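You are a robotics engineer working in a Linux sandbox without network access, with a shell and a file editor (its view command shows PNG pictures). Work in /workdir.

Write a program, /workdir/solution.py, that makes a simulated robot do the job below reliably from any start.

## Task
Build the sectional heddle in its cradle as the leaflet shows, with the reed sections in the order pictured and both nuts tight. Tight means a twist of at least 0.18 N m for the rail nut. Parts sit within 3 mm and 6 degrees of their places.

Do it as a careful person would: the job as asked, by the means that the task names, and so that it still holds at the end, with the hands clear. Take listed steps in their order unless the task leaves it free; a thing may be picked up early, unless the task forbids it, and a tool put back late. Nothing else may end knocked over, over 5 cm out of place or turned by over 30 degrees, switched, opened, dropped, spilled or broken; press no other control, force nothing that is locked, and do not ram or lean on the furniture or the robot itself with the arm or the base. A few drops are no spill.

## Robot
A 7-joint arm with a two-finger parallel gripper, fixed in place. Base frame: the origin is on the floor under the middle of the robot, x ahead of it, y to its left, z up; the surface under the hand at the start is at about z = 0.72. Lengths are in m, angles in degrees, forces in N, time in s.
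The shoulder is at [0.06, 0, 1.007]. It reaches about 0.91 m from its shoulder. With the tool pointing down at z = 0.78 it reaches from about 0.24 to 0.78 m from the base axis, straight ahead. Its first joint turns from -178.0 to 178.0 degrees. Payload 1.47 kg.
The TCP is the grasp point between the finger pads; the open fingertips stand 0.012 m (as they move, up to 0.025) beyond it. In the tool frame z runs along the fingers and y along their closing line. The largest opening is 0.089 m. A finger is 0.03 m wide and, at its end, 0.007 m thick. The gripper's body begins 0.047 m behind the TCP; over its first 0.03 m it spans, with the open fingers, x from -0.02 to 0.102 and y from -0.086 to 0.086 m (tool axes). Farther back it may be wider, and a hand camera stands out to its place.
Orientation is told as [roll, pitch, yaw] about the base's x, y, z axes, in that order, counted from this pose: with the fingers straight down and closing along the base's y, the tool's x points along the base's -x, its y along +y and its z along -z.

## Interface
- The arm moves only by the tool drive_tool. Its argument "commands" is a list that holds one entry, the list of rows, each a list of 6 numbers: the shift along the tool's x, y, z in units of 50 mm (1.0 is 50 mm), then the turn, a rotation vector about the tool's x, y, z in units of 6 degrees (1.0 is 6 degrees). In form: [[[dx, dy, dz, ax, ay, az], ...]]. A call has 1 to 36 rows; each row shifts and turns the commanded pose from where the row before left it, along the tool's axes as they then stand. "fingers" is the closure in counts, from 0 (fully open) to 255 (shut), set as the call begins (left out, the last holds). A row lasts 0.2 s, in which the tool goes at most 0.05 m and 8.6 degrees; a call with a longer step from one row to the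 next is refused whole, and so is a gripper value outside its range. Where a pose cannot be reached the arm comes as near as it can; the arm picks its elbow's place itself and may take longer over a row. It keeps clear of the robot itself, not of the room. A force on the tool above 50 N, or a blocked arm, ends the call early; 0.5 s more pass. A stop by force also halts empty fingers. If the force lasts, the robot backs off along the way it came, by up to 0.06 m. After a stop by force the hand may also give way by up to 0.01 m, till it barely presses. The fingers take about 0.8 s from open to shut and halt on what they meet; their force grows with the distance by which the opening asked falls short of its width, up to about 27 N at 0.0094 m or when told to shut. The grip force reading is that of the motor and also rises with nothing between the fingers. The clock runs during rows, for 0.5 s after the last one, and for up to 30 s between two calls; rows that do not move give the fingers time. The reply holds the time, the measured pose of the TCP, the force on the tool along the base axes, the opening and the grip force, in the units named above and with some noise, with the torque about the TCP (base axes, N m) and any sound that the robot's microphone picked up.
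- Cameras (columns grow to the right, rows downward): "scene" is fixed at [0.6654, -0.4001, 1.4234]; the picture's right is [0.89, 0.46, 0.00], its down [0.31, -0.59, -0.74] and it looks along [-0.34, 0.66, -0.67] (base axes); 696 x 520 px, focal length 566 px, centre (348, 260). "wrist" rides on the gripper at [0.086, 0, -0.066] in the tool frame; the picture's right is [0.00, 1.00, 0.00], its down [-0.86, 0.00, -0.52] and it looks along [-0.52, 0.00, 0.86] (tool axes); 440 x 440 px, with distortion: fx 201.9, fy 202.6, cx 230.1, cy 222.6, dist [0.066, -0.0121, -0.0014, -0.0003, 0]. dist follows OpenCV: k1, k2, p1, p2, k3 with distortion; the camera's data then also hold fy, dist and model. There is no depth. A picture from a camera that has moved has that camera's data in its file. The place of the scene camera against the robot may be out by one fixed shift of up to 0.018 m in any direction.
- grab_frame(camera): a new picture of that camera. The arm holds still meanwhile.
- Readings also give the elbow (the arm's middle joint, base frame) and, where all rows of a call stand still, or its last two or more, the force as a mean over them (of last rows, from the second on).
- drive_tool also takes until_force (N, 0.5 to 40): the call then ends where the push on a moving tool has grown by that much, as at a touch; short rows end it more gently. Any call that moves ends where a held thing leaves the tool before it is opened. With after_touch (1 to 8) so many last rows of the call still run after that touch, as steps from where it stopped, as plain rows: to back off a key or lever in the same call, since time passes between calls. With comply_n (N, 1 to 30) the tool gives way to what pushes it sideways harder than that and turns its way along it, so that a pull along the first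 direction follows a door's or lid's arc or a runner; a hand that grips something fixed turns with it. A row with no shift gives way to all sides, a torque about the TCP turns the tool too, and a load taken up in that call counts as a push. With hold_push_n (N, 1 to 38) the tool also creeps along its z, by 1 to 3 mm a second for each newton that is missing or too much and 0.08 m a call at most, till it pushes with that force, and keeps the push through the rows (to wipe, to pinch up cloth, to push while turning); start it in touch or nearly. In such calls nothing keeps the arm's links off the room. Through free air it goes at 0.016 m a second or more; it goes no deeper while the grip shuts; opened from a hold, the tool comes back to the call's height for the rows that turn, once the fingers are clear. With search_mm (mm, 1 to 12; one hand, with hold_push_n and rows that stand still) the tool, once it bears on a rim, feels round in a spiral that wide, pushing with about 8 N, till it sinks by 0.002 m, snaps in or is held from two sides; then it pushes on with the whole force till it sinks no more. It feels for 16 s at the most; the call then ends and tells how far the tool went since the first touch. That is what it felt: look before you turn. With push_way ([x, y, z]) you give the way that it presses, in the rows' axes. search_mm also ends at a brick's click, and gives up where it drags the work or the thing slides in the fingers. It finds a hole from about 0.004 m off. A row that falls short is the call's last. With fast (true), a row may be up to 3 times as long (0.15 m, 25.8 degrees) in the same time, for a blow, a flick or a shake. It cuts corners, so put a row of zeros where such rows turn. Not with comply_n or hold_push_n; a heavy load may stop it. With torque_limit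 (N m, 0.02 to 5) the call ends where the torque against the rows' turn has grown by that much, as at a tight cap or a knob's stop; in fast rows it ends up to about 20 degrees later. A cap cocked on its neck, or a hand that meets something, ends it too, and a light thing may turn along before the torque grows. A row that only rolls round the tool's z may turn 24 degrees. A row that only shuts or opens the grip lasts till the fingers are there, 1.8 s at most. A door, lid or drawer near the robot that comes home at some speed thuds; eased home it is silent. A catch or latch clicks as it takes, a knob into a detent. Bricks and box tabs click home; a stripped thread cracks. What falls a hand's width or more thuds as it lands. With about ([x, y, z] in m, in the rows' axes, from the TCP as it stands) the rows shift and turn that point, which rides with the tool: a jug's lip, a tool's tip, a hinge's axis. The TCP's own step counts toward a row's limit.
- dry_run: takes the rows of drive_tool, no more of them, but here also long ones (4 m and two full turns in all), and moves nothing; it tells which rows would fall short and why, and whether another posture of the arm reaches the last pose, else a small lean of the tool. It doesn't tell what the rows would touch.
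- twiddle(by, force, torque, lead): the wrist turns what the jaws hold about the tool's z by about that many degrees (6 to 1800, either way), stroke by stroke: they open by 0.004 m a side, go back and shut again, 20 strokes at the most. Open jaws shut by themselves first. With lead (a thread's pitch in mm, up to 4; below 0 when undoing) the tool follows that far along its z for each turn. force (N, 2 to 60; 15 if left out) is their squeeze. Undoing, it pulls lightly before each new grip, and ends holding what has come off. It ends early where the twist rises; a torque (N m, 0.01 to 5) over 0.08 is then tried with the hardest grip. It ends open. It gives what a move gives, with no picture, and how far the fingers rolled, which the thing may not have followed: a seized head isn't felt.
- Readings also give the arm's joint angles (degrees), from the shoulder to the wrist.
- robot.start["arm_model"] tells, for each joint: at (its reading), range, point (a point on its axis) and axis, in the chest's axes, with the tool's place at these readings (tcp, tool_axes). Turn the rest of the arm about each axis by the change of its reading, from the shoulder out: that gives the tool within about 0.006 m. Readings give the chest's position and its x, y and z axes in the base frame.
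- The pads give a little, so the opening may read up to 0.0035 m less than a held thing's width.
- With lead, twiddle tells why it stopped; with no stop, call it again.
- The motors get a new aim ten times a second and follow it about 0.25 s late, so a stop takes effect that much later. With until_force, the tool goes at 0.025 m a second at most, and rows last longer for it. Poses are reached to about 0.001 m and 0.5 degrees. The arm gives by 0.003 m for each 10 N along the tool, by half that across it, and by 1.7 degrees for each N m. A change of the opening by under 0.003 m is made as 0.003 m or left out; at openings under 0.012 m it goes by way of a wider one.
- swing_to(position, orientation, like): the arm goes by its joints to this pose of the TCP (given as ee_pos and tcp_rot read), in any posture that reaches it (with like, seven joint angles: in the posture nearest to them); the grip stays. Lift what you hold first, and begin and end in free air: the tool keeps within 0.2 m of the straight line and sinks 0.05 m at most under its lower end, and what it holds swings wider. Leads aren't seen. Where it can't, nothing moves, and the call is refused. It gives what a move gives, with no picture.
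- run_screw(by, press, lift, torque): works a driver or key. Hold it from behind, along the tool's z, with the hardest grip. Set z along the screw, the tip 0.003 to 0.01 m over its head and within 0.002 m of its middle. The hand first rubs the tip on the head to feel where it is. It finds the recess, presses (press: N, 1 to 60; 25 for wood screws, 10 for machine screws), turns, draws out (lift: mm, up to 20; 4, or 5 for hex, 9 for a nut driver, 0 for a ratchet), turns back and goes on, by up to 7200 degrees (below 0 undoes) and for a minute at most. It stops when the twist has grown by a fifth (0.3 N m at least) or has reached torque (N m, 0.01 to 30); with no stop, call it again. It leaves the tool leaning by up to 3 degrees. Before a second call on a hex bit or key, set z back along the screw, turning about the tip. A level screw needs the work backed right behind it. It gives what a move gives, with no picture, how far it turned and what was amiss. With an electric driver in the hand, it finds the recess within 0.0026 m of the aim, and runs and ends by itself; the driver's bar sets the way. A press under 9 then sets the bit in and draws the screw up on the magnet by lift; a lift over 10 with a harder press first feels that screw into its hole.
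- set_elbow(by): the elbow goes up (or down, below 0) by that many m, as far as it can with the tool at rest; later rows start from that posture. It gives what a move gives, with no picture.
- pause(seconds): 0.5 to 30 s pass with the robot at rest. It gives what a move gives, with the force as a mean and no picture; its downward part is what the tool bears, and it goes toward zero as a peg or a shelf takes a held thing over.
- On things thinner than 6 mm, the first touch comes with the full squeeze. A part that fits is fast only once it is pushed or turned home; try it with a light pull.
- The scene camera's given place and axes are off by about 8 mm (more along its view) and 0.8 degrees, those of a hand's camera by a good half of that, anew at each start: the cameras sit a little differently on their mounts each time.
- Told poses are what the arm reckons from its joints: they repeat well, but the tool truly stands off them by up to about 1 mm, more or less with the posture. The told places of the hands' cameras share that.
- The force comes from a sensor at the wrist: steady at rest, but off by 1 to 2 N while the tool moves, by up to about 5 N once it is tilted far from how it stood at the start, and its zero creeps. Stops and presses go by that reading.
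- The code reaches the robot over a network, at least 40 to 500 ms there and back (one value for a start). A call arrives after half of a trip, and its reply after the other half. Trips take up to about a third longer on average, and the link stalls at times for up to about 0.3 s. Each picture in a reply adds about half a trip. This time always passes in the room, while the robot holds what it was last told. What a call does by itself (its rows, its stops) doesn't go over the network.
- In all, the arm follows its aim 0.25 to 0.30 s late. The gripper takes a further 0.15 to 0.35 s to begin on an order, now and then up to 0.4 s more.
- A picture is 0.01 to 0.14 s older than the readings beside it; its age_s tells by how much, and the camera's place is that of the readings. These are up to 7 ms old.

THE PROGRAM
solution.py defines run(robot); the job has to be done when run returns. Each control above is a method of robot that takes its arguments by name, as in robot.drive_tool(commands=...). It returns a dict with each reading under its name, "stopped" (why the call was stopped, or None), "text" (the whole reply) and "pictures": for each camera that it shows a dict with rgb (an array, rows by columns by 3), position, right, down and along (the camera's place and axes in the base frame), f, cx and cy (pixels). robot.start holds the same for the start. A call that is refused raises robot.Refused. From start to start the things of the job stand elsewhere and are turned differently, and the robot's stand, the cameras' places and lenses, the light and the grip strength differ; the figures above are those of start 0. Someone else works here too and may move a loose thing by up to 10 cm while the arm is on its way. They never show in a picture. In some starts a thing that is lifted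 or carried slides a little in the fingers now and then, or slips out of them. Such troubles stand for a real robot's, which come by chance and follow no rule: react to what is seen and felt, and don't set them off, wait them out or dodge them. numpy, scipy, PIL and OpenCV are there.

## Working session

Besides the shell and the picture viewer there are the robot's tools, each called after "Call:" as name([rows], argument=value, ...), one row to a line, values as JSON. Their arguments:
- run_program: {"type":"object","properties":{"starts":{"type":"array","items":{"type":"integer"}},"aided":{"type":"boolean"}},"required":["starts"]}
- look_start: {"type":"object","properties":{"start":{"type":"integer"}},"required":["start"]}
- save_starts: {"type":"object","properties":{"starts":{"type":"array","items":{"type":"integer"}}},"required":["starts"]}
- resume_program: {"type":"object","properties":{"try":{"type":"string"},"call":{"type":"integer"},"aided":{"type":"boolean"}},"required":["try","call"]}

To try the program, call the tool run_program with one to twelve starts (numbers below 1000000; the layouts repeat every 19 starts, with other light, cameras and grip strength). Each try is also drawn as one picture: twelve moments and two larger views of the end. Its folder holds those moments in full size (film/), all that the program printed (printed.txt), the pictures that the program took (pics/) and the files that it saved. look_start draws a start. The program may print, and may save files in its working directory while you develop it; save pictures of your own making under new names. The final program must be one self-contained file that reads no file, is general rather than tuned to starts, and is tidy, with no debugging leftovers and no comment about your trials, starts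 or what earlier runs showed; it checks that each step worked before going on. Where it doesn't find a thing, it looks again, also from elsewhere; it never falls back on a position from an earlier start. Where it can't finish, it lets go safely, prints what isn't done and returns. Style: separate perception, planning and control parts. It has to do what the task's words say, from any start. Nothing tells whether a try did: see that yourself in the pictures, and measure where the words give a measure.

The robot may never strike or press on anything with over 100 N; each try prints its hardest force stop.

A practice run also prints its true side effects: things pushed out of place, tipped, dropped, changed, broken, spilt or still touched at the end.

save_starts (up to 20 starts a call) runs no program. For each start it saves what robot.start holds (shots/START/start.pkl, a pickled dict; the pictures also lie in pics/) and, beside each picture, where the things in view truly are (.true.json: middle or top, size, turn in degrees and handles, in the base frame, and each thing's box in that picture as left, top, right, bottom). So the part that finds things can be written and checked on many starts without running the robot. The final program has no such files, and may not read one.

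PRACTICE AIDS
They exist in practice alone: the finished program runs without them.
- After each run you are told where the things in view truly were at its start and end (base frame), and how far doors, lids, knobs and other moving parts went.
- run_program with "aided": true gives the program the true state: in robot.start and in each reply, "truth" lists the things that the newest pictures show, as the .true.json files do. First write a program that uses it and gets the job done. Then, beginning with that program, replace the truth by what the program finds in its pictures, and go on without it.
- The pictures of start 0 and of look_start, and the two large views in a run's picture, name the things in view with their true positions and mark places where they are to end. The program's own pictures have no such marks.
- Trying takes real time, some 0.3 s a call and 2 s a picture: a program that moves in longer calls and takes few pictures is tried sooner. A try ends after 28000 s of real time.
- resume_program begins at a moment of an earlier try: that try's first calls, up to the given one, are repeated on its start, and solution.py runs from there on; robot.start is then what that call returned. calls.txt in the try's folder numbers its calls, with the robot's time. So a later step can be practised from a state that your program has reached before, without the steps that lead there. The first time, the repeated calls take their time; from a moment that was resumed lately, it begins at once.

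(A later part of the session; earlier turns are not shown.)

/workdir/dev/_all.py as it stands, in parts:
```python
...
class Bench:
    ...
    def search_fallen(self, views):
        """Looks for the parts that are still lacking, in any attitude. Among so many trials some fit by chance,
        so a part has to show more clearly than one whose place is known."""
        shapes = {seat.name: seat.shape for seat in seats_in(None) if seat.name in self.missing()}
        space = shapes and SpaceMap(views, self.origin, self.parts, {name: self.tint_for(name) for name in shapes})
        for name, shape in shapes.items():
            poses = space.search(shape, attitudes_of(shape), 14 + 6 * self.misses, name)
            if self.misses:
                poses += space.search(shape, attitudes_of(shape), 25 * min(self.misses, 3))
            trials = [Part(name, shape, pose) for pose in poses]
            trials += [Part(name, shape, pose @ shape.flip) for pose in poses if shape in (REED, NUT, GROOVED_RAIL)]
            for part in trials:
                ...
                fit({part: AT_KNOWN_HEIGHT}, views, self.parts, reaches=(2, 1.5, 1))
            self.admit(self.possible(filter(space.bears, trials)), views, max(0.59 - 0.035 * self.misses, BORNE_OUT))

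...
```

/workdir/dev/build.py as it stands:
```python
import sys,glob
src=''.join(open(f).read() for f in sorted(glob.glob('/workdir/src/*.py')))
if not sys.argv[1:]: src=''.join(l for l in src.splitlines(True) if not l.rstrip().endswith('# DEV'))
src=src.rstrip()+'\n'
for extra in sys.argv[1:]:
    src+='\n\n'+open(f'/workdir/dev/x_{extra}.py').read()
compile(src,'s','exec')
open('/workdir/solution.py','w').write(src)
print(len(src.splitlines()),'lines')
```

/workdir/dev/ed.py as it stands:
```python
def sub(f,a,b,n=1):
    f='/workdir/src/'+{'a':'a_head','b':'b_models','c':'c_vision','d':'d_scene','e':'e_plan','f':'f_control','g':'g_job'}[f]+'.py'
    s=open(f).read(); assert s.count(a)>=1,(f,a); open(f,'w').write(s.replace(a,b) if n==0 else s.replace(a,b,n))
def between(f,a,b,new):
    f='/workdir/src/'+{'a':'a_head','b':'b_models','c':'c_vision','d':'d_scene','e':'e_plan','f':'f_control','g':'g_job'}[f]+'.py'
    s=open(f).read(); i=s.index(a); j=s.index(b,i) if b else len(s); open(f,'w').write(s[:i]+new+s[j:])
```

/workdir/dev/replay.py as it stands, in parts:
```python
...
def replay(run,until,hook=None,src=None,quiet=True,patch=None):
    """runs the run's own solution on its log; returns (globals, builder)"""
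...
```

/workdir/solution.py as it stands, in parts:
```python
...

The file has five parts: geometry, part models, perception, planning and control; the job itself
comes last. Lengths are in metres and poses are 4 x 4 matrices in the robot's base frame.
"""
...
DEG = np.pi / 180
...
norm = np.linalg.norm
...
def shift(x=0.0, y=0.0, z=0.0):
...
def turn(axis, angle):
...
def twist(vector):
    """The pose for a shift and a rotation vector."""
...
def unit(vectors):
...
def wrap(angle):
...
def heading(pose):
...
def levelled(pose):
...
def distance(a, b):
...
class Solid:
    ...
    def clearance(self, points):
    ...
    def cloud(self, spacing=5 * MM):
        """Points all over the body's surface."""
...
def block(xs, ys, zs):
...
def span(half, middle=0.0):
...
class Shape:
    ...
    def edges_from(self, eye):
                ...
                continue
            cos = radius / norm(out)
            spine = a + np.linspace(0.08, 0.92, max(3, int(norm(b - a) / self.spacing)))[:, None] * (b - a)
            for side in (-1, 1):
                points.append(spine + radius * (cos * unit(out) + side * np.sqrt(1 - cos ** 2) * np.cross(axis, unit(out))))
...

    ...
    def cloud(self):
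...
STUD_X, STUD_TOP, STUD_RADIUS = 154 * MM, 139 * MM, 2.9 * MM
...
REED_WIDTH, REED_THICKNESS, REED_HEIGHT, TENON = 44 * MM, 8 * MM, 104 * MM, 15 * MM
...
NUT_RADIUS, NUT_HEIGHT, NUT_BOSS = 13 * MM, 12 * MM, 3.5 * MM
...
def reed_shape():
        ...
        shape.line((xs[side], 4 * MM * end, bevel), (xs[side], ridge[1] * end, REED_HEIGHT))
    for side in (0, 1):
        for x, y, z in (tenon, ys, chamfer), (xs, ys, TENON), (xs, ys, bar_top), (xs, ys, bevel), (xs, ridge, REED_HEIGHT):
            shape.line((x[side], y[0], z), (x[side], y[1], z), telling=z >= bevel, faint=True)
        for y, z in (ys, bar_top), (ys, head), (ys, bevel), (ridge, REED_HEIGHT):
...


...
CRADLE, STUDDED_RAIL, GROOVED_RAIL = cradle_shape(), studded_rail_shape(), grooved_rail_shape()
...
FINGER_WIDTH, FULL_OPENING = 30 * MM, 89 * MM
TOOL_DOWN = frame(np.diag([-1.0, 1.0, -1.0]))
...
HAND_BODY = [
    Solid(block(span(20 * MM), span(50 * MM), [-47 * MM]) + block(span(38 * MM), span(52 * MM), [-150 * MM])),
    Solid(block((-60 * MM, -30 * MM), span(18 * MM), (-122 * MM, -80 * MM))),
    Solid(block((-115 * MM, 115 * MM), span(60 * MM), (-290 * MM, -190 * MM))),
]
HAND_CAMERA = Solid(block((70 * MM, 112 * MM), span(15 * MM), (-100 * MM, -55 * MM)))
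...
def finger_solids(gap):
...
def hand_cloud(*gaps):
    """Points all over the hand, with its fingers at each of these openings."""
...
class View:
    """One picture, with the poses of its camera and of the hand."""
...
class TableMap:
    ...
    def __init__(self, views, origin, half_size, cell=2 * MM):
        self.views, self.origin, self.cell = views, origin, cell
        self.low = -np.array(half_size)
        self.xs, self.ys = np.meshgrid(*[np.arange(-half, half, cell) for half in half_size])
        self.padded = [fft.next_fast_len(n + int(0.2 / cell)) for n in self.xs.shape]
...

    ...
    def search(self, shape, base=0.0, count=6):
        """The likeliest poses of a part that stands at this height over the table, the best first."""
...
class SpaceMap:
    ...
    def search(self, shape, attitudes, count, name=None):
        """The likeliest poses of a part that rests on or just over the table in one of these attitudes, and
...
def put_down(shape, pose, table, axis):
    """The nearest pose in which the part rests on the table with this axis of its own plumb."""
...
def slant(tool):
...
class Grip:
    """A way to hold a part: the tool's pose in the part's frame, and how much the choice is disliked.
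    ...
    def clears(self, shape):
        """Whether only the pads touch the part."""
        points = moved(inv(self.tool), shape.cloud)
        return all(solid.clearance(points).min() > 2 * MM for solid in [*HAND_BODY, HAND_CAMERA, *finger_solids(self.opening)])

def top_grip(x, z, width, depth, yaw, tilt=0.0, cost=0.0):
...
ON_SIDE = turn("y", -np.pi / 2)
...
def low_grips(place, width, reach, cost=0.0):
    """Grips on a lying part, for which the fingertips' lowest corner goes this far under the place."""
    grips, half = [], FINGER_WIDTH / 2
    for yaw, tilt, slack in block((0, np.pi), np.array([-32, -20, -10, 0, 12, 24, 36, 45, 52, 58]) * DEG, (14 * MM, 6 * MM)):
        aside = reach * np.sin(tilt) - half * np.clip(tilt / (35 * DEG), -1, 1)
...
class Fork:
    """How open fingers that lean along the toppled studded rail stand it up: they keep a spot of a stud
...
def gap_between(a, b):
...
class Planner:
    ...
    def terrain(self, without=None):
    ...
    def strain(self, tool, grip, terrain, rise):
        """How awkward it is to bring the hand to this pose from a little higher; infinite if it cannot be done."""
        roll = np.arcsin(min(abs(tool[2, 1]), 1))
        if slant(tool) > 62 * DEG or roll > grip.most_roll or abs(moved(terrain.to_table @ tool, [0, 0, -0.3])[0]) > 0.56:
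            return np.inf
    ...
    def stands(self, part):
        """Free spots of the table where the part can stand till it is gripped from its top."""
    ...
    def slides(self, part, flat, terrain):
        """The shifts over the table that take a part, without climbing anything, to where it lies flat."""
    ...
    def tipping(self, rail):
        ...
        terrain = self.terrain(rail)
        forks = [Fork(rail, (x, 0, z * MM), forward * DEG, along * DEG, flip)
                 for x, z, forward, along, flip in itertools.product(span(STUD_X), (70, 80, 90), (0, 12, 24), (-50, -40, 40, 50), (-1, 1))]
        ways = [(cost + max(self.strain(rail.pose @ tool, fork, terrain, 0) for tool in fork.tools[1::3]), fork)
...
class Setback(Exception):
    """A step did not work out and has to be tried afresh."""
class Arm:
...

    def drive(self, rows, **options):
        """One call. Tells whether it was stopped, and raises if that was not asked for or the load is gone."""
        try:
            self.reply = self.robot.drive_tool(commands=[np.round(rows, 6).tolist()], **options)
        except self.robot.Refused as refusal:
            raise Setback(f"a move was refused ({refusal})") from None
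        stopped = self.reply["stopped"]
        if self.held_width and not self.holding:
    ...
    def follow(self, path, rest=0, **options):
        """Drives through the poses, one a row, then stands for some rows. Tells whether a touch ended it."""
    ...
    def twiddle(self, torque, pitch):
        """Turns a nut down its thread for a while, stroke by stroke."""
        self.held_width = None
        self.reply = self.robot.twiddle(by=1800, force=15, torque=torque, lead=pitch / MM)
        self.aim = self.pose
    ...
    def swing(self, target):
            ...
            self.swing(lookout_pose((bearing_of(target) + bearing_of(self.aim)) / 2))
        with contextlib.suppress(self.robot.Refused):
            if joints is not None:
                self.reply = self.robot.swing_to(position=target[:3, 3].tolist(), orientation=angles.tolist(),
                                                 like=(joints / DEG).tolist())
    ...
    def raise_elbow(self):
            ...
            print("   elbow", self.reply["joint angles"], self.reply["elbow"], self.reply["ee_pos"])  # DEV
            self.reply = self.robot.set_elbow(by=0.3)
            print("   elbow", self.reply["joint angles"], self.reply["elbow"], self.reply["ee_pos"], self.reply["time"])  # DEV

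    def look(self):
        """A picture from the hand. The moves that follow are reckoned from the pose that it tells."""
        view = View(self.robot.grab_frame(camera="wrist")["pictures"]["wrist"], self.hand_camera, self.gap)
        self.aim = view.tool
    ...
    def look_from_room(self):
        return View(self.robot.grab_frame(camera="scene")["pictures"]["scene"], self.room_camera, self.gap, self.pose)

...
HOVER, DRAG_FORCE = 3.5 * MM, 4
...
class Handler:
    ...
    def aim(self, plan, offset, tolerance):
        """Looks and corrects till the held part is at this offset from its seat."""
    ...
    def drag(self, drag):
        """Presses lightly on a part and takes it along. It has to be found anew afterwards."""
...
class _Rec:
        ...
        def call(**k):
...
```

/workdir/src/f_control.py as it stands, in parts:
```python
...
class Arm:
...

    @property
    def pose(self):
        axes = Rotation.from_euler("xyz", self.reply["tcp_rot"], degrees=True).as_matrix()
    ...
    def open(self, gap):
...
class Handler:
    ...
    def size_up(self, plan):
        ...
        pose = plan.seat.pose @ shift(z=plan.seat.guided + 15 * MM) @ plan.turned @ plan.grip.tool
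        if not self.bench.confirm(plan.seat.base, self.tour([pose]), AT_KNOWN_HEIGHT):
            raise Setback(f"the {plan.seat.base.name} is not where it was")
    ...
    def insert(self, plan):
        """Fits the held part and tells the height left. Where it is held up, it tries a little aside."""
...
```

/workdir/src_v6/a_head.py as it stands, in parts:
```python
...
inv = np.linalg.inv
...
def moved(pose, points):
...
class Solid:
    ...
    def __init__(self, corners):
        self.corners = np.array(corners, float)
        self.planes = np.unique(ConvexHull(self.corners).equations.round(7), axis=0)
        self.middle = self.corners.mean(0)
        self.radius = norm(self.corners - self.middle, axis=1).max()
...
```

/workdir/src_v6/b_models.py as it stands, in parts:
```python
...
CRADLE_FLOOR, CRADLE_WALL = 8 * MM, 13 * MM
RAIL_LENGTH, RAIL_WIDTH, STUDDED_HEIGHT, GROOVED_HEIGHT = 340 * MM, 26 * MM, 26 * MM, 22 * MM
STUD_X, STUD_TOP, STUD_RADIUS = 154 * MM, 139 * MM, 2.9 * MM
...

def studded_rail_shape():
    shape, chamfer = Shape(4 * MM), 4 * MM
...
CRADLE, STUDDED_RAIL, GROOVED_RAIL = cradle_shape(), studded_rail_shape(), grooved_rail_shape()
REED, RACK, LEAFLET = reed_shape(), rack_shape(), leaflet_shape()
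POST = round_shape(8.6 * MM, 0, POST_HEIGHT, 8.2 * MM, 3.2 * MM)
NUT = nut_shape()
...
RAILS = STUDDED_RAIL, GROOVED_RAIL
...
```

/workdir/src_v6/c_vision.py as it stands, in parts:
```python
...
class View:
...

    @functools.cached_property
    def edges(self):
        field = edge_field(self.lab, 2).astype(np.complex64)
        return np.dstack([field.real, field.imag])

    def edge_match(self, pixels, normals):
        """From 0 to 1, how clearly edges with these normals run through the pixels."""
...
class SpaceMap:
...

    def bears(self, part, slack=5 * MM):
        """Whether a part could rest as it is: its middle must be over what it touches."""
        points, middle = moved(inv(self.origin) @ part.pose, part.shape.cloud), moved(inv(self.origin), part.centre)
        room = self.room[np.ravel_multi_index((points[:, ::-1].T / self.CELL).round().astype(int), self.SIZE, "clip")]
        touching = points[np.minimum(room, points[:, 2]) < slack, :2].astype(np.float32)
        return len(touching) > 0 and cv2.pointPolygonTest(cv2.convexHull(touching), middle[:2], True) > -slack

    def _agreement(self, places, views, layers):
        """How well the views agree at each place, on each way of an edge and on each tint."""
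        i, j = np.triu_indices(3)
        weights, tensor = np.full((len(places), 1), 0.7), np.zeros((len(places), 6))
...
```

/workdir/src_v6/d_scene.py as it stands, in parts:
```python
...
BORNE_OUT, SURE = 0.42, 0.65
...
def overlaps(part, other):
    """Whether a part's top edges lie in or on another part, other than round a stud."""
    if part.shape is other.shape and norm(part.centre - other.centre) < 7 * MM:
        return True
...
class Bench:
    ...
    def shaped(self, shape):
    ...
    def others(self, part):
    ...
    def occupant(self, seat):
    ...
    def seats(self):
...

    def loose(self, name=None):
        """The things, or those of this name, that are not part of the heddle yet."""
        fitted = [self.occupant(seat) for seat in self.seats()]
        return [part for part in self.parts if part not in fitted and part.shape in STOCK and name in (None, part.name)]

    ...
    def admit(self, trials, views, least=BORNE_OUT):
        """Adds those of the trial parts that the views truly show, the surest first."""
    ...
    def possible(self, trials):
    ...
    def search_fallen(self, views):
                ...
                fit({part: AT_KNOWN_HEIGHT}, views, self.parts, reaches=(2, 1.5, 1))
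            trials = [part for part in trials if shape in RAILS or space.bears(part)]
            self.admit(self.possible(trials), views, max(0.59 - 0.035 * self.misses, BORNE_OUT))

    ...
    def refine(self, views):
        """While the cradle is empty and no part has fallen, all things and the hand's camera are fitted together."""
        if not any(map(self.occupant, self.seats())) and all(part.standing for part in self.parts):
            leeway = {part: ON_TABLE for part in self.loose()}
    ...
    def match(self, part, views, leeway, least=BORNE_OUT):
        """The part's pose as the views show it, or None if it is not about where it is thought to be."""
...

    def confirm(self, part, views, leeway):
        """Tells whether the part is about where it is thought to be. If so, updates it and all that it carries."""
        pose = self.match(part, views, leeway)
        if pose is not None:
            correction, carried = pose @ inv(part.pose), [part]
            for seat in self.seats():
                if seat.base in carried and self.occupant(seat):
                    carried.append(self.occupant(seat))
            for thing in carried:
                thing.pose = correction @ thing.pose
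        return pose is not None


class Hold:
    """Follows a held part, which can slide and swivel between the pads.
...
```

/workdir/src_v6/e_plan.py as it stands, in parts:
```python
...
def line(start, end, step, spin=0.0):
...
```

View /workdir/v/v.png

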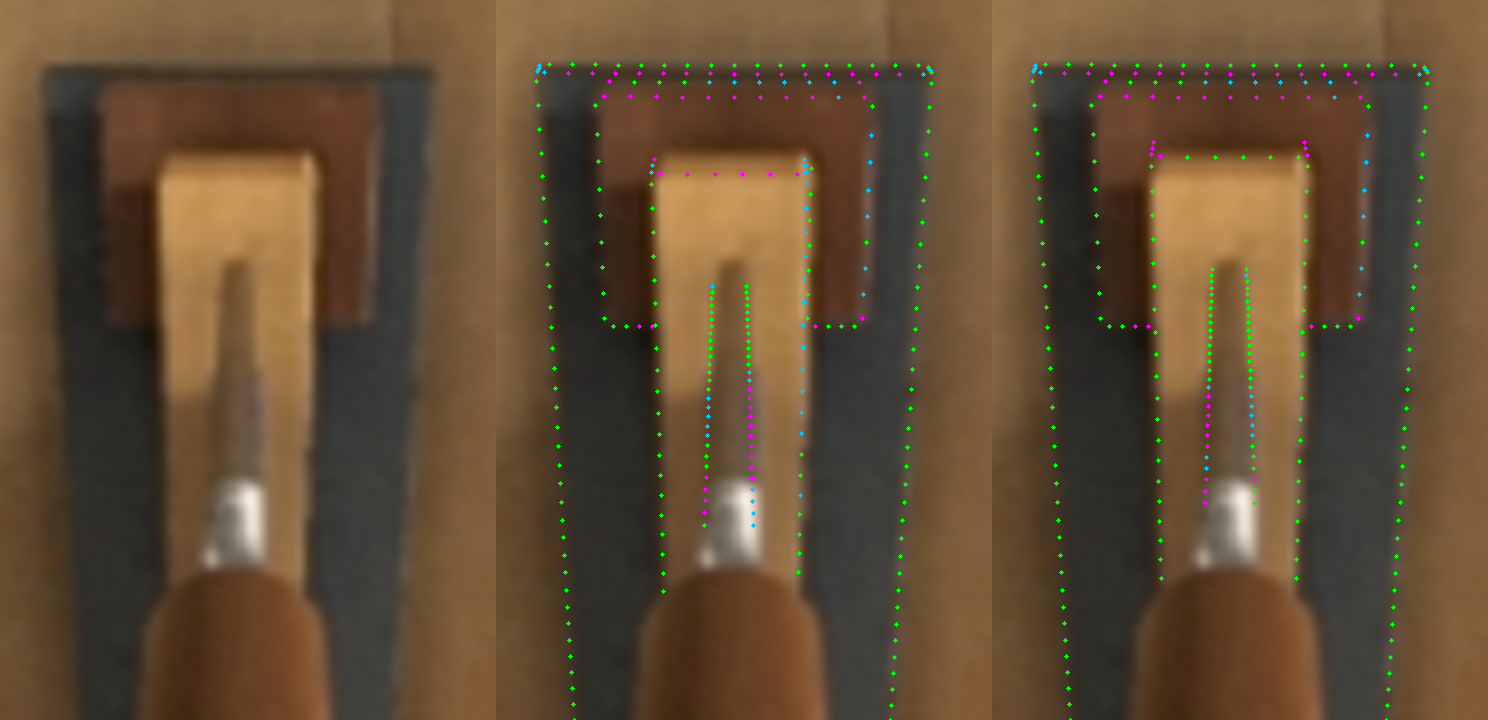

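```bash
cd /workdir && cat > dev/t_jumps.py <<'E'
import glob,re,numpy as np,collections,sys
np.set_printoptions(precision=1,suppress=True,linewidth=200)
S=collections.defaultdict(list);N=collections.defaultdict(list)
for f in sorted(sum((glob.glob(f'/workdir/runs/{p}*/out.txt') for p in sys.argv[1:]),[])):
    stage=None;held=False
    for l in open(f):
        m=re.match(r'   grip (\w+ ?[a-z]*) ',l)
        if m: stage=m.group(1).split()[-1] if 'reed' in l else m.group(1).strip();tot=np.zeros(2);S[stage].append(tot);N[stage].append(0);held=False
        if l.startswith('   closed'): held=True
        if l.startswith(('Setback','   shows','   twiddle')): held=False
        m=re.match(r'   confirm (studded rail|grooved rail|cradle) ([\d.]+) \[(.*)\] $',l)
        if m and held and float(m.group(2))>.42: tot+=np.array(m.group(3).split(),float)[:2]
        if l.startswith('   drawn off') and not prev.startswith('   drawn off'): N[stage][-1]+=1
        prev=l
for k,v in S.items():
    v=np.array(v);print(k,len(v),'sd',v.std(0),'|x|>1.5:',np.sort(v[abs(v[:,0])>1.5,0]),'|y|>1.5:',np.sort(v[abs(v[:,1])>1.5,1]),'retries',collections.Counter(N[k]))
E
python3 dev/t_jumps.py 035 036 037 039
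```

```text
nut 72 sd [0.7 0.5] |x|>1.5: [-1.8 -1.6  1.6  1.7  1.7] |y|>1.5: [-1.7] retries Counter({0: 69, 1: 2, 2: 1})
studded rail 32 sd [0.7 0.3] |x|>1.5: [-1.7  1.6] |y|>1.5: [] retries Counter({0: 32})
reed 184 sd [0.4 0.3] |x|>1.5: [] |y|>1.5: [] retries Counter({0: 181, 3: 2, 2: 1})
post 60 sd [0.5 0.4] |x|>1.5: [-2.8] |y|>1.5: [] retries Counter({0: 59, 2: 1})
grooved rail 43 sd [0.2 0.6] |x|>1.5: [] |y|>1.5: [-3.] retries Counter({0: 41, 3: 1, 2: 1})
```

```bash
cd /workdir/dev && cat > t_wall.py <<'E'
from replay import *
def patch(G):
    MM=G['MM'];alt=G['studded_rail_shape']()
    for x in G['span'](G['RAIL_LENGTH']/2): alt.line((x,-13*MM,13*MM),(x,13*MM,13*MM))
    old=G['Bench'].confirm
    def confirm(self,part,views,leeway):
        held=[p for p in self.parts if p.held]
        if part.name=='studded rail' and leeway is G['AT_KNOWN_HEIGHT'] and held and held[0].name=='post':
            out=[]
            for sh in (part.shape,alt):
                t=G['Part'](part.name,sh,part.pose);G['fit']({t:leeway},views,self.others(part));out.append((np.linalg.inv(part.pose)@t.pose)[0,3]/MM)
            c=self.shaped(G['CRADLE'])[0];t=G['Part'](c.name,c.shape,c.pose);G['fit']({t:leeway},views,self.others(c))
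            out.append((np.linalg.inv(part.pose)@t.pose)[0,3]/MM)
            print(run,np.round(out,2),file=sys.stderr)
            patch.n+=1
            if patch.n==2 or '84' in run: raise Stop
        return old(self,part,views,leeway)
    G['Bench'].confirm=confirm
for run in sys.argv[1:]:
    patch.n=0
    try: replay(run,2000,patch=patch)
    except AssertionError as e: print(run,e)
E
(timeout 550 python3 t_wall.py 039_start84 039_start82 039_start85 039_start86 039_start87 039_start88 &  timeout 550 python3 t_wall.py 039_start89 039_start83 037_start68 037_start79 037_start80 ; wait) 2>&1
```

```text
039_start84 [-2.8  -2.8   0.68]
039_start89 [0.61 0.08 0.56]
039_start89 [0.44 0.44 0.48]
039_start82 [0.08 0.08 0.27]
039_start82 [-0.01 -0.01  0.63]
039_start85 [-0.46 -0.46 -0.47]
039_start85 [0.82 0.82 0.51]
037_start68 [-0.27 -0.27  0.71]
039_start86 [-1.2  -1.2   0.11]
037_start68 [0.87 0.87 1.07]
039_start86 [0.6  0.6  0.49]
039_start87 [ 0.1   0.1  -0.95]
```

```bash
cd /workdir && grep -ho "('\(studded\|grooved\) rail', [^)]*)" runs/0[23]*/out.txt | sort -u | awk -F', ' '{gsub(/\)/,"",$5); if ($5+0>0 && $5+0<0.72) print}' | head -40; echo; grep -ho "('cradle', [^)]*)" runs/0[23]*/out.txt | sort -u | head -8;  uptime; ps aux --sort=-%cpu | head -5 | cut -c1-150
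```

```text
('grooved rail' -1 1 39 0.48
('grooved rail' -2 -2 -2 0.48
('grooved rail' -24 -122 3 0.67
('grooved rail' -24 -122 3 0.69
('grooved rail' -24 -122 3 0.7
('grooved rail' -24 -123 3 0.66
('grooved rail' -24 -123 3 0.67
('grooved rail' -24 -123 3 0.69
('grooved rail' 0 -128 0 0.51
('grooved rail' 0 -128 0 0.52
('grooved rail' 0 -128 0 0.54
('grooved rail' 0 -128 1 0.54
('grooved rail' 0 -3 -3 0.46
('grooved rail' 1 -3 -2 0.48
('grooved rail' 2 -3 -2 0.43
('grooved rail' 4 -1 38 0.51
('grooved rail' 5 -1 40 0.62
('grooved rail' 5 -3 -3 0.48
('studded rail' -13 55 11 0.63
('studded rail' -13 55 11 0.67
('studded rail' -14 55 10 0.64
('studded rail' -14 55 11 0.64
('studded rail' -14 55 11 0.65
('studded rail' -14 55 11 0.67
('studded rail' -15 44 12 0.61
('studded rail' -15 44 13 0.62
('studded rail' -2 52 8 0.48
('studded rail' -3 53 8 0.49
('studded rail' -3 53 8 0.58
('studded rail' -37 53 11 0.63
('studded rail' 0 0 6 0.33
('studded rail' 0 0 8 0.48
('studded rail' 1 44 13 0.65
('studded rail' 20 47 12 0.55
('studded rail' 39 -121 -5 0.42
('studded rail' 536 100 51 0.51
('studded rail' 545 105 49 0.65
('studded rail' 92 9 18 0.49

('cradle', 0, 0, -1, 0.76)
('cradle', 0, 0, -1, 0.8)
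('cradle', 0, 0, -1, 0.82)
('cradle', 0, 0, -1, 0.83)
('cradle', 0, 0, -1, 0.86)
('cradle', 0, 0, -1, 0.87)
('cradle', 0, 0, -1, 0.88)
('cradle', 0, 0, -1, 0.89)
 21:25:43 up 1 day, 11:53,  0 users,  load average: 1.75, 2.82, 1.69
USER       PID %CPU %MEM    VSZ   RSS TTY      STAT START   TIME COMMAND
root        50  0.6  0.0      0     0 ?        S    Jan01  13:32 [kswapd0]
root      1252  0.6  0.0      0     0 ?        I<   21:21   0:01 [kworker/1:1H-kblockd]
root         1  0.2  0.3  67472 14928 ?        S<Ll Jan01   6:03 /process_api --firecracker-init --addr 0.0.0.0:2024 --max-ws-buffer-size 32768 --bloc
```

```bash
cd /workdir && cat > /tmp/e1.py <<'E'
import sys; sys.path.insert(0,'/workdir/dev')
from ed import *
sub('a','''        self.planes = np.unique(ConvexHull(self.corners).equations.round(7), axis=0)
        self.middle = self.corners.mean(0)''','''        hull = ConvexHull(self.corners)
        self.planes = np.unique(hull.equations.round(7), axis=0)
        self.middle, self.volume = self.corners.mean(0), hull.volume''')
sub('b','''    @property
    def ends(self):''','''    @functools.cached_property
    def centroid(self):
        return np.average([solid.middle for solid in self.solids], 0, [solid.volume for solid in self.solids])

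    @property
    def ends(self):''')
between('c','    def bears(self','    def _agreement','''    def bears(self, part, slack=5 * MM):
        """Whether a part could rest as it is: its centroid must be about over what it touches."""
        pose = inv(self.origin) @ part.pose
        points, centroid = moved(pose, part.shape.cloud), moved(pose, part.shape.centroid)
        room = self.room[np.ravel_multi_index((points[:, ::-1].T / self.CELL).round().astype(int), self.SIZE, "clip")]
        touching = points[np.minimum(room, points[:, 2]) < slack, :2].astype(np.float32)
        overhang = 3 * slack if part.shape in RAILS else slack
        return len(touching) > 0 and cv2.pointPolygonTest(cv2.convexHull(touching), centroid[:2], True) > -overhang

''')
sub('d','''            trials = [part for part in trials if shape in RAILS or space.bears(part)]
            self.admit(self.possible(trials), views, max(0.59 - 0.035 * self.misses, BORNE_OUT))''',
'''            self.admit(self.possible(filter(space.bears, trials)), views, max(0.59 - 0.035 * self.misses, BORNE_OUT))''')
sub('d','''    """Whether a part's top edges lie in or on another part, other than round a stud."""
''','''    """Whether a part's top edges lie in or on another part, other than round a stud. A rail may carry parts."""
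    if part.shape in RAILS and other.shape in (REED, POST, NUT):
        return False
''')
between('d','    def confirm(self, part','class Hold','''    def confirm(self, part, views, leeway):
        """Tells whether the part is about where it is thought to be, and if so updates it. The cradle and the
        rails in it take the whole heddle along."""
        pose = self.match(part, views, leeway)
        if pose is not None:
            correction, heddle = pose @ inv(part.pose), self.shaped(CRADLE) + self.fitted()
            for thing in heddle if part in heddle and part.shape is not NUT else [part]:
                thing.pose = correction @ thing.pose
        return pose is not None


''')
sub('d','''    def loose(self, name=None):
        """The things, or those of this name, that are not part of the heddle yet."""
        fitted = [self.occupant(seat) for seat in self.seats()]
''','''    def fitted(self):
        return [part for part in map(self.occupant, self.seats()) if part]

    def loose(self, name=None):
        """The things, or those of this name, that are not part of the heddle yet."""
        fitted = self.fitted()
''')
sub('d','if not any(map(self.occupant, self.seats())) and all(','if not self.fitted() and all(')
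E
python3 /tmp/e1.py && cat dev/t_stock.py dev/t_case.py; ls dev/C_*.pkl
```

```text
from cases import *
from lib import *
def bench_case(f):
    views,P,o=pickle.load(open(f,'rb'));b=Bench(o)
    for n,p,t in P: q=Part(n,shape_of(n),p);q.tint=t;b.parts.append(q)
    return views,b
if __name__=='__main__':
  import io,contextlib
  for f in sys.argv[2:]:
   for m in sys.argv[1]:
    views,b=bench_case(f);old=list(b.parts);t=time.time();b.misses=int(m)
    with contextlib.redirect_stdout(io.StringIO()): b.take_stock(views)
    print(f,m,'%.0fs'%(time.time()-t),b.missing(),[(p.name,(moved(inv(b.origin),p.centre)/MM).round(),round(lean(p.pose)/DEG),round(float(p.share),2),p.tint.round()) for p in b.parts if p not in old and p.tint is not None],flush=True)
"""t_case RUN first last : pickle views + bench before the survey"""
from replay import *
def case(run,first,last):
    import lib
    from cases import shape_of
    G,b=replay(run,first)
    arm,L,V=lib.load(run);arm.hand_camera.error=b.arm.hand_camera.error
    views=[V[i] for i in V if first<=i<=last and V[i].camera.on_hand]
    B=lib.Bench(b.bench.origin)
    for p in b.bench.parts:
        if not p.held: q=lib.Part(p.name,shape_of(p.name),p.pose);q.tint=p.tint;B.parts.append(q)
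    pickle.dump((views,[(p.name,p.pose,p.tint) for p in B.parts],B.origin),open(f'/workdir/dev/C_{run}_{first}.pkl','wb'))
    print(run,len(views),B.missing())
if __name__=='__main__': case(sys.argv[1],int(sys.argv[2]),int(sys.argv[3]))
dev/C_015_start25_170.pkl
dev/C_019_start5_54.pkl
dev/C_035_start58.pkl
dev/C_035_start62.pkl
dev/C_036_start67_514.pkl
dev/C_036_start68_122.pkl
dev/C_036_start68_92.pkl
dev/C_037_start58_40.pkl
```

```bash
cd /workdir/dev && time python3 t_case.py 039_start84 245 278 && time python3 t_stock.py 0 C_039_start84_245.pkl C_037_start58_40.pkl C_015_start25_170.pkl C_019_start5_54.pkl C_036_start68_92.pkl C_036_start68_122.pkl 2>&1 | cut -c1-500; ls -la ../runs/039_start84/log.pkl; df -h /workdir | tail -1; free -m
```

```text
039_start84 12 []
C_039_start84_245.pkl 0 8s [] [('studded rail', array([-1., -0., 77.]), 0, 0.87, array([14., 38.])), ('grooved rail', array([  30., -150.,   10.]), 0, 0.94, array([16., 50.]))]
C_037_start58_40.pkl 0 44s [] [('grooved rail', array([  39., -121.,   10.]), 1, 0.93, array([12., 47.])), ('studded rail', array([  0., -40.,  66.]), 45, 0.82, array([ 6., 22.]))]
C_015_start25_170.pkl 0 41s [] [('grooved rail', array([-32., -84.,  11.]), 0, 0.95, array([20., 54.])), ('white reed', array([-232.,   42.,   21.]), 82, 0.83, array([-0.,  0.]))]
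C_019_start5_54.pkl 0 41s [] [('grooved rail', array([ -31., -145.,   11.]), 0, 0.97, array([17., 50.])), ('yellow reed', array([  9., -71.,   4.]), 90, 0.79, array([11., 74.]))]
C_036_start68_92.pkl 0 41s ['white reed'] [('grooved rail', array([  39., -127.,   12.]), 0, 0.88, array([11., 44.]))]
C_036_start68_122.pkl 0 42s ['white reed'] [('grooved rail', array([  39., -127.,   12.]), 0, 0.88, array([11., 44.]))]
-rw-r--r-- 1 agent agent 164681921 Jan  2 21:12 ../runs/039_start84/log.pkl
/dev/vda        252G   14G   68G  18% /
               total        used        free      shared  buff/cache   available
Mem:            3984         342        3421          13         464        3642
Swap:              0           0           0
real	0m47.326s
user	0m46.750s
sys	0m1.431s

real	3m39.103s
user	3m58.837s
sys	0m2.688s
```

```bash
cd /workdir && (cd dev; timeout 300 python3 t_stock.py 1 C_036_start68_92.pkl 2>&1 | cut -c1-400) ; python3 dev/build.py && awk 'length>120 {print FILENAME": "FNR": "length}' solution.py | wc -l; awk 'length>120 {print FNR": "$0}' solution.py; python3 - <<'E'
import ast,re
s=open('/workdir/solution.py').read();t=ast.parse(s)
names=set()
for n in ast.walk(t):
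    if isinstance(n,(ast.FunctionDef,ast.ClassDef)): names.add(n.name)
for n in t.body:
    if isinstance(n,ast.Assign):
        for x in ast.walk(n.targets[0]):
            if isinstance(x,ast.Name): names.add(x.id)
    if isinstance(n,(ast.Import,ast.ImportFrom)):
        for a in n.names: names.add(a.asname or a.name)
for n in ast.walk(t):
    if isinstance(n,ast.Attribute) and isinstance(n.ctx,ast.Store): names.add(n.attr)
print([n for n in sorted(names) if len(re.findall(r'\b'+n+r'\b',s))<2])
print([l for l in s.splitlines() if re.search(r'\b(U|REC|DEV)\b',l)])
E
python3 dev/build.py rec
```

```text
C_036_start68_92.pkl 1 88s ['white reed'] [('grooved rail', array([  39., -127.,   12.]), 0, 0.88, array([11., 44.]))]
2376 lines
25
121:         ranges = [np.linspace(a, b, int((b - a) / spacing) + 2) for a, b in zip(self.corners.min(0), self.corners.max(0))]
201:                 points.append(spine + radius * (cos * unit(out) + side * np.sqrt(1 - cos ** 2) * np.cross(axis, unit(out))))
292:         for x, y, z in (tenon, ys, chamfer), (xs, ys, TENON), (xs, ys, bar_top), (xs, ys, bevel), (xs, ridge, REED_HEIGHT):
374:     return np.vstack([solid.cloud() for solid in fingers + [HAND_CAMERA]] + [solid.cloud(8 * MM) for solid in HAND_BODY])
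768:         axes = np.eye(4) if isinstance(thing, Camera) else thing.pose if thing.held else inv(levelled(thing.pose)) @ thing.pose
1387:     return [twist(np.r_[origin, x, y, 0]) @ turn("z", yaw) @ TOOL_DOWN for origin, (x, y, yaw) in zip(origins, attitudes)]
1481:         return all(solid.clearance(points).min() > 2 * MM for solid in [*HAND_BODY, HAND_CAMERA, *finger_solids(self.opening)])
1497:                  for yaw in ends for x in (0, -20, 20, -40, 40, -60, 60) for z, depth, cost in ((16, 10, 0), (20, 6, 8))]
1506:         grips = [top_grip(x * MM, 7.5 * MM + FINGER_WIDTH / 2 * np.sin(abs(tilt)), 2 * NUT_RADIUS, 5.5 * MM, yaw, tilt, abs(x) / 3)
1520:     for yaw, tilt, slack in block((0, np.pi), np.array([-32, -20, -10, 0, 12, 24, 36, 45, 52, 58]) * DEG, (14 * MM, 6 * MM)):
1541:         grips += [Grip(shift(z=7.5 * MM) @ ON_SIDE @ turn("z", yaw), 2 * NUT_RADIUS, depth * MM, tilt * DEG, aside=aside * MM)
1542:                   for yaw in (0, np.pi) for tilt, depth, aside in ((-32, 4.5, 0), (36, 3.5, 0), (45, 3, -1.5), (54, 3, -3))]
1592:         self.tool, self.cloud, self.cost = self.tools[0], hand_cloud(self.opening), -spot[2] / (20 * MM) - abs(along) / (3 * DEG)
1634:         if slant(tool) > 62 * DEG or roll > grip.most_roll or abs(moved(terrain.to_table @ tool, [0, 0, -0.3])[0]) > 0.56:
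1661:             return [(flip @ turn("z", k * np.pi / 4 + np.arctan2(x, y)), 2 * (k % 4 > 0)) for k in range(8) for flip in flips]
1681:                     total = cost + dislike + np.abs(wrap(np.diff([heading(x) for x in (hand, tool, there)]))).sum() / np.pi
1728:         seats = [seat for seat in self.stands(part) if not clear_of or gap_between(seat, clear_of) > gap_between(part, clear_of) + 30 * MM]
1777:         flat = put_down(shape, part.pose, self.bench.origin, np.abs(part.pose[2, :2 if shape in (REED, POST) else 3]).argmax())
1780:         rooms = [(max([terrain.room(moved(shift(*way) @ flat @ grip.tool, grip.cloud)) for grip in grips[:12]], default=0), way)
1782:         for _, way in sorted((x for x in rooms if x[0] > 3 * MM), key=lambda x: 12 * MM / x[0] + norm(x[1]) / (25 * MM)):
1794:                  for x, z, forward, along, flip in itertools.product(span(STUD_X), (70, 80, 90), (0, 12, 24), (-50, -40, 40, 50), (-1, 1))]
1802:         movable = [other for other in self.bench.loose() if other is not part and other.standing and other.shape in (NUT, GROOVED_RAIL)]
2182:         arm.follow(line(arm.aim, shift(*drag.way) @ arm.aim, 2.5 * MM), hold_push_n=DRAG_FORCE, push_way=(-arm.aim[2, :3]).tolist())
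2316:         for part in sorted(self.bench.loose(seat.name), key=lambda part: (part.standing, distance(part.pose, seat.pose))):
2360:                     print(f"Fitted, but not borne out at the end: {doubts}." if doubts else "The heddle is built and tight.")
['low']
[]
2430 lines
```

```bash
cd /workdir/dev; (OMP_NUM_THREADS=1 timeout 560 python3 t_stock.py 23 C_036_start68_92.pkl 2>&1 | cut -c1-400 &  sleep 3; OMP_NUM_THREADS=1 timeout 560 python3 t_stock.py 123 C_036_start68_122.pkl 2>&1 | cut -c1-400; wait)
```

```text
C_036_start68_92.pkl 2 133s ['white reed'] [('grooved rail', array([  39., -127.,   12.]), 0, 0.88, array([11., 44.]))]
C_036_start68_92.pkl 3 179s [] [('grooved rail', array([  39., -127.,   12.]), 0, 0.88, array([11., 44.])), ('white reed', array([258.,  53.,  40.]), 90, 0.64, array([18., 30.]))]
C_036_start68_122.pkl 1 95s ['white reed'] [('grooved rail', array([  39., -127.,   12.]), 0, 0.88, array([11., 44.]))]
C_036_start68_122.pkl 2 134s [] [('grooved rail', array([  39., -127.,   12.]), 0, 0.88, array([11., 44.])), ('white reed', array([258.,  53.,  40.]), 90, 0.64, array([15., 30.]))]
C_036_start68_122.pkl 3 176s [] [('grooved rail', array([  39., -127.,   12.]), 0, 0.88, array([11., 44.])), ('white reed', array([258.,  53.,  40.]), 90, 0.64, array([15., 30.]))]
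```

```bash
cd /workdir && cat > /tmp/e1.py <<'E'
import sys; sys.path.insert(0,'/workdir/dev')
from ed import *
sub('a','''        ranges = [np.linspace(a, b, int((b - a) / spacing) + 2) for a, b in zip(self.corners.min(0), self.corners.max(0))]
''','''        bounds = zip(self.corners.min(0), self.corners.max(0))
        ranges = [np.linspace(a, b, int((b - a) / spacing) + 2) for a, b in bounds]
''')
sub('b','''            cos = radius / norm(out)
''','''            cos = radius / norm(out)
            toward, sideways = cos * unit(out), np.sqrt(1 - cos ** 2) * np.cross(axis, unit(out))
''')
sub('b','points.append(spine + radius * (cos * unit(out) + side * np.sqrt(1 - cos ** 2) * np.cross(axis, unit(out))))','points.append(spine + radius * (toward + side * sideways))')
sub('b','''    for side in (0, 1):
        for x, y, z in (tenon, ys, chamfer), (xs, ys, TENON), (xs, ys, bar_top), (xs, ys, bevel), (xs, ridge, REED_HEIGHT):
''','''    levels = (tenon, ys, chamfer), (xs, ys, TENON), (xs, ys, bar_top), (xs, ys, bevel), (xs, ridge, REED_HEIGHT)
    for side in (0, 1):
        for x, y, z in levels:
''')
sub('b','''    return np.vstack([solid.cloud() for solid in fingers + [HAND_CAMERA]] + [solid.cloud(8 * MM) for solid in HAND_BODY])''',
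'''    return np.vstack([solid.cloud() for solid in fingers + [HAND_CAMERA]]
                     + [solid.cloud(8 * MM) for solid in HAND_BODY])''')
sub('c','''        self.low = -np.array(half_size)
''','')
sub('c','''        axes = np.eye(4) if isinstance(thing, Camera) else thing.pose if thing.held else inv(levelled(thing.pose)) @ thing.pose
''','''        axes = np.eye(4)
        if isinstance(thing, Part):
            axes = thing.pose if thing.held else inv(levelled(thing.pose)) @ thing.pose
''')
sub('e','''    return [twist(np.r_[origin, x, y, 0]) @ turn("z", yaw) @ TOOL_DOWN for origin, (x, y, yaw) in zip(origins, attitudes)]''',
'''    return [twist(np.r_[origin, x, y, 0]) @ turn("z", yaw) @ TOOL_DOWN
            for origin, (x, y, yaw) in zip(origins, attitudes)]''')
sub('e','''        points = moved(inv(self.tool), shape.cloud)
        return all(solid.clearance(points).min() > 2 * MM for solid in [*HAND_BODY, HAND_CAMERA, *finger_solids(self.opening)])''',
'''        points, hand = moved(inv(self.tool), shape.cloud), [*HAND_BODY, HAND_CAMERA, *finger_solids(self.opening)]
        return all(solid.clearance(points).min() > 2 * MM for solid in hand)''')
sub('e','''                 for yaw in ends for x in (0, -20, 20, -40, 40, -60, 60) for z, depth, cost in ((16, 10, 0), (20, 6, 8))]''',
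'''                 for yaw in ends for x in (0, -20, 20, -40, 40, -60, 60)
                 for z, depth, cost in ((16, 10, 0), (20, 6, 8))]''')
sub('e','''        grips = [top_grip(x * MM, 7.5 * MM + FINGER_WIDTH / 2 * np.sin(abs(tilt)), 2 * NUT_RADIUS, 5.5 * MM, yaw, tilt, abs(x) / 3)
''','''        grips = [top_grip(x * MM, 7.5 * MM + FINGER_WIDTH / 2 * np.sin(abs(tilt)), 2 * NUT_RADIUS, 5.5 * MM,
                          yaw, tilt, abs(x) / 3)
''')
sub('e','''    grips, half = [], FINGER_WIDTH / 2
    for yaw, tilt, slack in block((0, np.pi), np.array([-32, -20, -10, 0, 12, 24, 36, 45, 52, 58]) * DEG, (14 * MM, 6 * MM)):''',
'''    grips, half, tilts = [], FINGER_WIDTH / 2, np.array([-32, -20, -10, 0, 12, 24, 36, 45, 52, 58]) * DEG
    for yaw, tilt, slack in block((0, np.pi), tilts, (14 * MM, 6 * MM)):''')
sub('e','''        grips += [Grip(shift(z=7.5 * MM) @ ON_SIDE @ turn("z", yaw), 2 * NUT_RADIUS, depth * MM, tilt * DEG, aside=aside * MM)
                  for yaw in (0, np.pi) for tilt, depth, aside in ((-32, 4.5, 0), (36, 3.5, 0), (45, 3, -1.5), (54, 3, -3))]''',
'''        rim, ways = shift(z=7.5 * MM) @ ON_SIDE, [(-32, 4.5, 0), (36, 3.5, 0), (45, 3, -1.5), (54, 3, -3)]
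        grips += [Grip(rim @ turn("z", yaw), 2 * NUT_RADIUS, depth * MM, tilt * DEG, aside=aside * MM)
                  for yaw in (0, np.pi) for tilt, depth, aside in ways]''')
sub('e','''        self.tool, self.cloud, self.cost = self.tools[0], hand_cloud(self.opening), -spot[2] / (20 * MM) - abs(along) / (3 * DEG)''',
'''        self.tool, self.cloud = self.tools[0], hand_cloud(self.opening)
        self.cost = -spot[2] / (20 * MM) - abs(along) / (3 * DEG)''')
sub('e','''        roll = np.arcsin(min(abs(tool[2, 1]), 1))
        if slant(tool) > 62 * DEG or roll > grip.most_roll or abs(moved(terrain.to_table @ tool, [0, 0, -0.3])[0]) > 0.56:''',
'''        roll, wrist = np.arcsin(min(abs(tool[2, 1]), 1)), moved(terrain.to_table @ tool, [0, 0, -0.3])
        if slant(tool) > 62 * DEG or roll > grip.most_roll or abs(wrist[0]) > 0.56:''')
sub('e','''            return [(flip @ turn("z", k * np.pi / 4 + np.arctan2(x, y)), 2 * (k % 4 > 0)) for k in range(8) for flip in flips]''',
'''            return [(flip @ turn("z", k * np.pi / 4 + np.arctan2(x, y)), 2 * (k % 4 > 0))
                    for k in range(8) for flip in flips]''')
sub('e','''                    total = cost + dislike + np.abs(wrap(np.diff([heading(x) for x in (hand, tool, there)]))).sum() / np.pi
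''','''                    spins = wrap(np.diff([heading(pose) for pose in (hand, tool, there)]))
                    total = cost + dislike + np.abs(spins).sum() / np.pi
''')
sub('e','''        seats = [seat for seat in self.stands(part) if not clear_of or gap_between(seat, clear_of) > gap_between(part, clear_of) + 30 * MM]
''','''        seats = [seat for seat in self.stands(part)
                 if not clear_of or gap_between(seat, clear_of) > gap_between(part, clear_of) + 30 * MM]
''')
sub('e','''        flat = put_down(shape, part.pose, self.bench.origin, np.abs(part.pose[2, :2 if shape in (REED, POST) else 3]).argmax())
''','''        plumb = np.abs(part.pose[2, :2 if shape in (REED, POST) else 3]).argmax()
        flat = put_down(shape, part.pose, self.bench.origin, plumb)
''')
sub('e','''        rooms = [(max([terrain.room(moved(shift(*way) @ flat @ grip.tool, grip.cloud)) for grip in grips[:12]], default=0), way)
                 for way in self.slides(part, flat, terrain)]
        for _, way in sorted((x for x in rooms if x[0] > 3 * MM), key=lambda x: 12 * MM / x[0] + norm(x[1]) / (25 * MM)):
''','''        hands, ways = [moved(flat @ grip.tool, grip.cloud) for grip in grips[:12]], []
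        for way in self.slides(part, flat, terrain):
            room = max([terrain.room(hand + way) for hand in hands], default=0)
            if room > 3 * MM:
                ways.append((12 * MM / room + norm(way) / (25 * MM), way))
        for _, way in sorted(ways, key=lambda pair: pair[0]):
''')
sub('e','''        forks = [Fork(rail, (x, 0, z * MM), forward * DEG, along * DEG, flip)
                 for x, z, forward, along, flip in itertools.product(span(STUD_X), (70, 80, 90), (0, 12, 24), (-50, -40, 40, 50), (-1, 1))]''',
'''        choices = itertools.product(span(STUD_X), (70, 80, 90), (0, 12, 24), (-50, -40, 40, 50), (-1, 1))
        forks = [Fork(rail, (x, 0, z * MM), forward * DEG, along * DEG, flip) for x, z, forward, along, flip in choices]''')
sub('e','''        movable = [other for other in self.bench.loose() if other is not part and other.standing and other.shape in (NUT, GROOVED_RAIL)]''',
'''        movable = [other for other in self.bench.loose()
                   if other is not part and other.standing and other.shape in (NUT, GROOVED_RAIL)]''')
sub('f','''        arm.follow(line(arm.aim, shift(*drag.way) @ arm.aim, 2.5 * MM), hold_push_n=DRAG_FORCE, push_way=(-arm.aim[2, :3]).tolist())''',
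'''        arm.follow(line(arm.aim, shift(*drag.way) @ arm.aim, 2.5 * MM),
                   hold_push_n=DRAG_FORCE, push_way=(-arm.aim[2, :3]).tolist())''')
sub('g','''        for part in sorted(self.bench.loose(seat.name), key=lambda part: (part.standing, distance(part.pose, seat.pose))):''',
'''        parts = self.bench.loose(seat.name)
        for part in sorted(parts, key=lambda part: (part.standing, distance(part.pose, seat.pose))):''')
sub('g','''                    print(f"Fitted, but not borne out at the end: {doubts}." if doubts else "The heddle is built and tight.")''',
'''                    print(f"Fitted, but not borne out: {doubts}." if doubts else "The heddle is built and tight.")''')
# refusals
sub('f','''    def drive(self, rows, **options):
        """One call. Tells whether it was stopped, and raises if that was not asked for or the load is gone."""
        try:
            self.reply = self.robot.drive_tool(commands=[np.round(rows, 6).tolist()], **options)
        except self.robot.Refused as refusal:
            raise Setback(f"a move was refused ({refusal})") from None
''','''    def call(self, control, **arguments):
        try:
            return control(**arguments)
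        except self.robot.Refused as refusal:
            raise Setback(f"a call was refused ({refusal})") from None

    def drive(self, rows, **options):
        """One call. Tells whether it was stopped, and raises if that was not asked for or the load is gone."""
        self.reply = self.call(self.robot.drive_tool, commands=[np.round(rows, 6).tolist()], **options)
''')
sub('f','self.reply = self.robot.twiddle(by=1800,','self.reply = self.call(self.robot.twiddle, by=1800,')
sub('f','''            self.reply = self.robot.set_elbow(by=0.3)
''','''            with contextlib.suppress(self.robot.Refused):
                self.reply = self.robot.set_elbow(by=0.3)
''')
sub('f','''        view = View(self.robot.grab_frame(camera="wrist")["pictures"]["wrist"], self.hand_camera, self.gap)''',
'''        view = View(self.picture("wrist"), self.hand_camera, self.gap)''')
sub('f','''        return View(self.robot.grab_frame(camera="scene")["pictures"]["scene"], self.room_camera, self.gap, self.pose)''',
'''        return View(self.picture("scene"), self.room_camera, self.gap, self.pose)''')
sub('f','''    def look(self):''','''    def picture(self, camera):
        return self.call(self.robot.grab_frame, camera=camera)["pictures"][camera]

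    def look(self):''')
sub('a','''The file has five parts: geometry, part models, perception, planning and control; the job itself
comes last.''','''The file has five parts: geometry, part models, perception, planning and control; the job itself
comes last.''')
E
python3 /tmp/e1.py && python3 dev/build.py && awk 'length>120 {print FNR": "$0}' solution.py; python3 -m pyflakes solution.py 2>&1 | head; python3 dev/build.py rec; cat dev/t_fall.py | head -30; cat dev/t_tip.py | head -20
```

```text
2403 lines
python3.13: No module named pyflakes
2457 lines
from cases import *
def fallen_cases(runs):
  for run in runs:
    for k,c in enumerate(cases(run)):
        t=c['truth']
        if not t or t['tilt']==0: continue
        pose,d=pickle.load(open(f'/workdir/dev/P_{run}_{k}.pkl','rb'))
        if d>6: continue
        b=c['bench'];p=Part(c['name'],shape_of(c['name']),pose);p.pose=rested(p,b.origin);b.parts.append(p)
        kin=Kinematics(pickle.load(open(f'/workdir/shots/{run.split("start")[1]}/start.pkl','rb')))
        yield run,k,b,p,Planner(kin,b)
def say(pl,plan):
    o=inv(pl.bench.origin);out=''
    for T in plan.part.pose@plan.grip.tool,plan.seat.pose@plan.turned@plan.grip.tool:
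        j=pl.kinematics.solve(T);t=pl.terrain(plan.part)
        out+=' (%d,%d) lean %d cam %+d roll %d room %d j5,6=%d,%d;'%(*(o@T)[:2,3]/MM,np.arccos(-T[2,2])/DEG,np.sign(T[2,0]),np.arcsin(T[2,1])/DEG,t.room(moved(T,plan.grip.cloud))/MM,*j[4:6]/DEG)
    return out+' w%d/%d z%d %s'%(plan.grip.width/MM,plan.grip.opening/MM,moved(plan.grip.tool,plan.grip.pads)[2]/MM,'UP' if lean(plan.seat.pose)<.1 else 'lying')
def simulate(tag,b,p,pl):
    seat=[s for s in b.seats() if s.name==p.name and not b.occupant(s)][0]
    for step in range(5):
        t0=time.time();plan=pl.next_step(p,seat,hand_pose(b.origin))
        if isinstance(plan,Drag):
            print(tag,p.name,'%.0fs'%(time.time()-t0),'DRAG',(plan.way@b.origin[:3,:3]/MM).round(),'lean %d'%(np.arccos(-(p.pose@plan.tool)[2,2])/DEG),flush=True)
            p.pose=shift(*plan.way)@put_down(p.shape,p.pose,b.origin,np.abs(p.pose[2,:2 if p.shape in(REED,POST) else 3]).argmax());continue
        print(tag,p.name,'%.0fs'%(time.time()-t0),(plan.part.name if plan.part is not p else '')+say(pl,plan)+(' SEAT' if plan.seat is seat else '' if plan.seat.guided else ' table') if plan else ('none; usable',len(list(pl.usable(fallen_grips_for(p.shape),p.pose,pl.terrain(p))))),flush=True)
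        if not plan or plan.part is p and lean(plan.seat.pose)<.1: break
        q=plan.part;q.pose=plan.seat.pose@plan.turned;q.pose=put_down(q.shape,q.pose,b.origin,np.abs(q.pose[2,:3]).argmax());q.pose=rested(q,b.origin)
if __name__=='__main__':
  for run,k,b,p,pl in fallen_cases(sys.argv[1:]):
    if p.shape is NUT:
from lib import *
from t_plan import bench_of
for st in range(19):
    kin=Kinematics(pickle.load(open(f'/workdir/shots/{st}/start.pkl','rb')));out=[]
    for v,z,ang in (43,12.5,-71),(52,11,-66),(30,20,-70):
        b=bench_of(st);o=b.origin;p=b.shaped(STUDDED_RAIL)[0]
        p.pose=o@shift(0,v*MM,z*MM)@turn('x',ang*DEG);p.pose=rested(p,o)
        pl=Planner(kin,b);t0=time.time();t=pl.tipping(p)
        if not t: out.append('none');continue
        T=[p.pose@x for x in (t.tools[0],t.tools[-2])]
        out.append('u%d z%d d%s j6 %d>%d j7 %d>%d (%d)'%(*moved(inv(o)@T[1],[0,0,0])[[0,2]]/MM,(inv(o)@T[0])[:3,2],*[kin.solve(x)[5]/DEG for x in T],*[kin.solve(x)[6]/DEG for x in T],kin.solve(kin.plumb(T[0]))[6]/DEG))
    print(st,'%.1f'%(time.time()-t0),' | '.join(out),flush=True)
```

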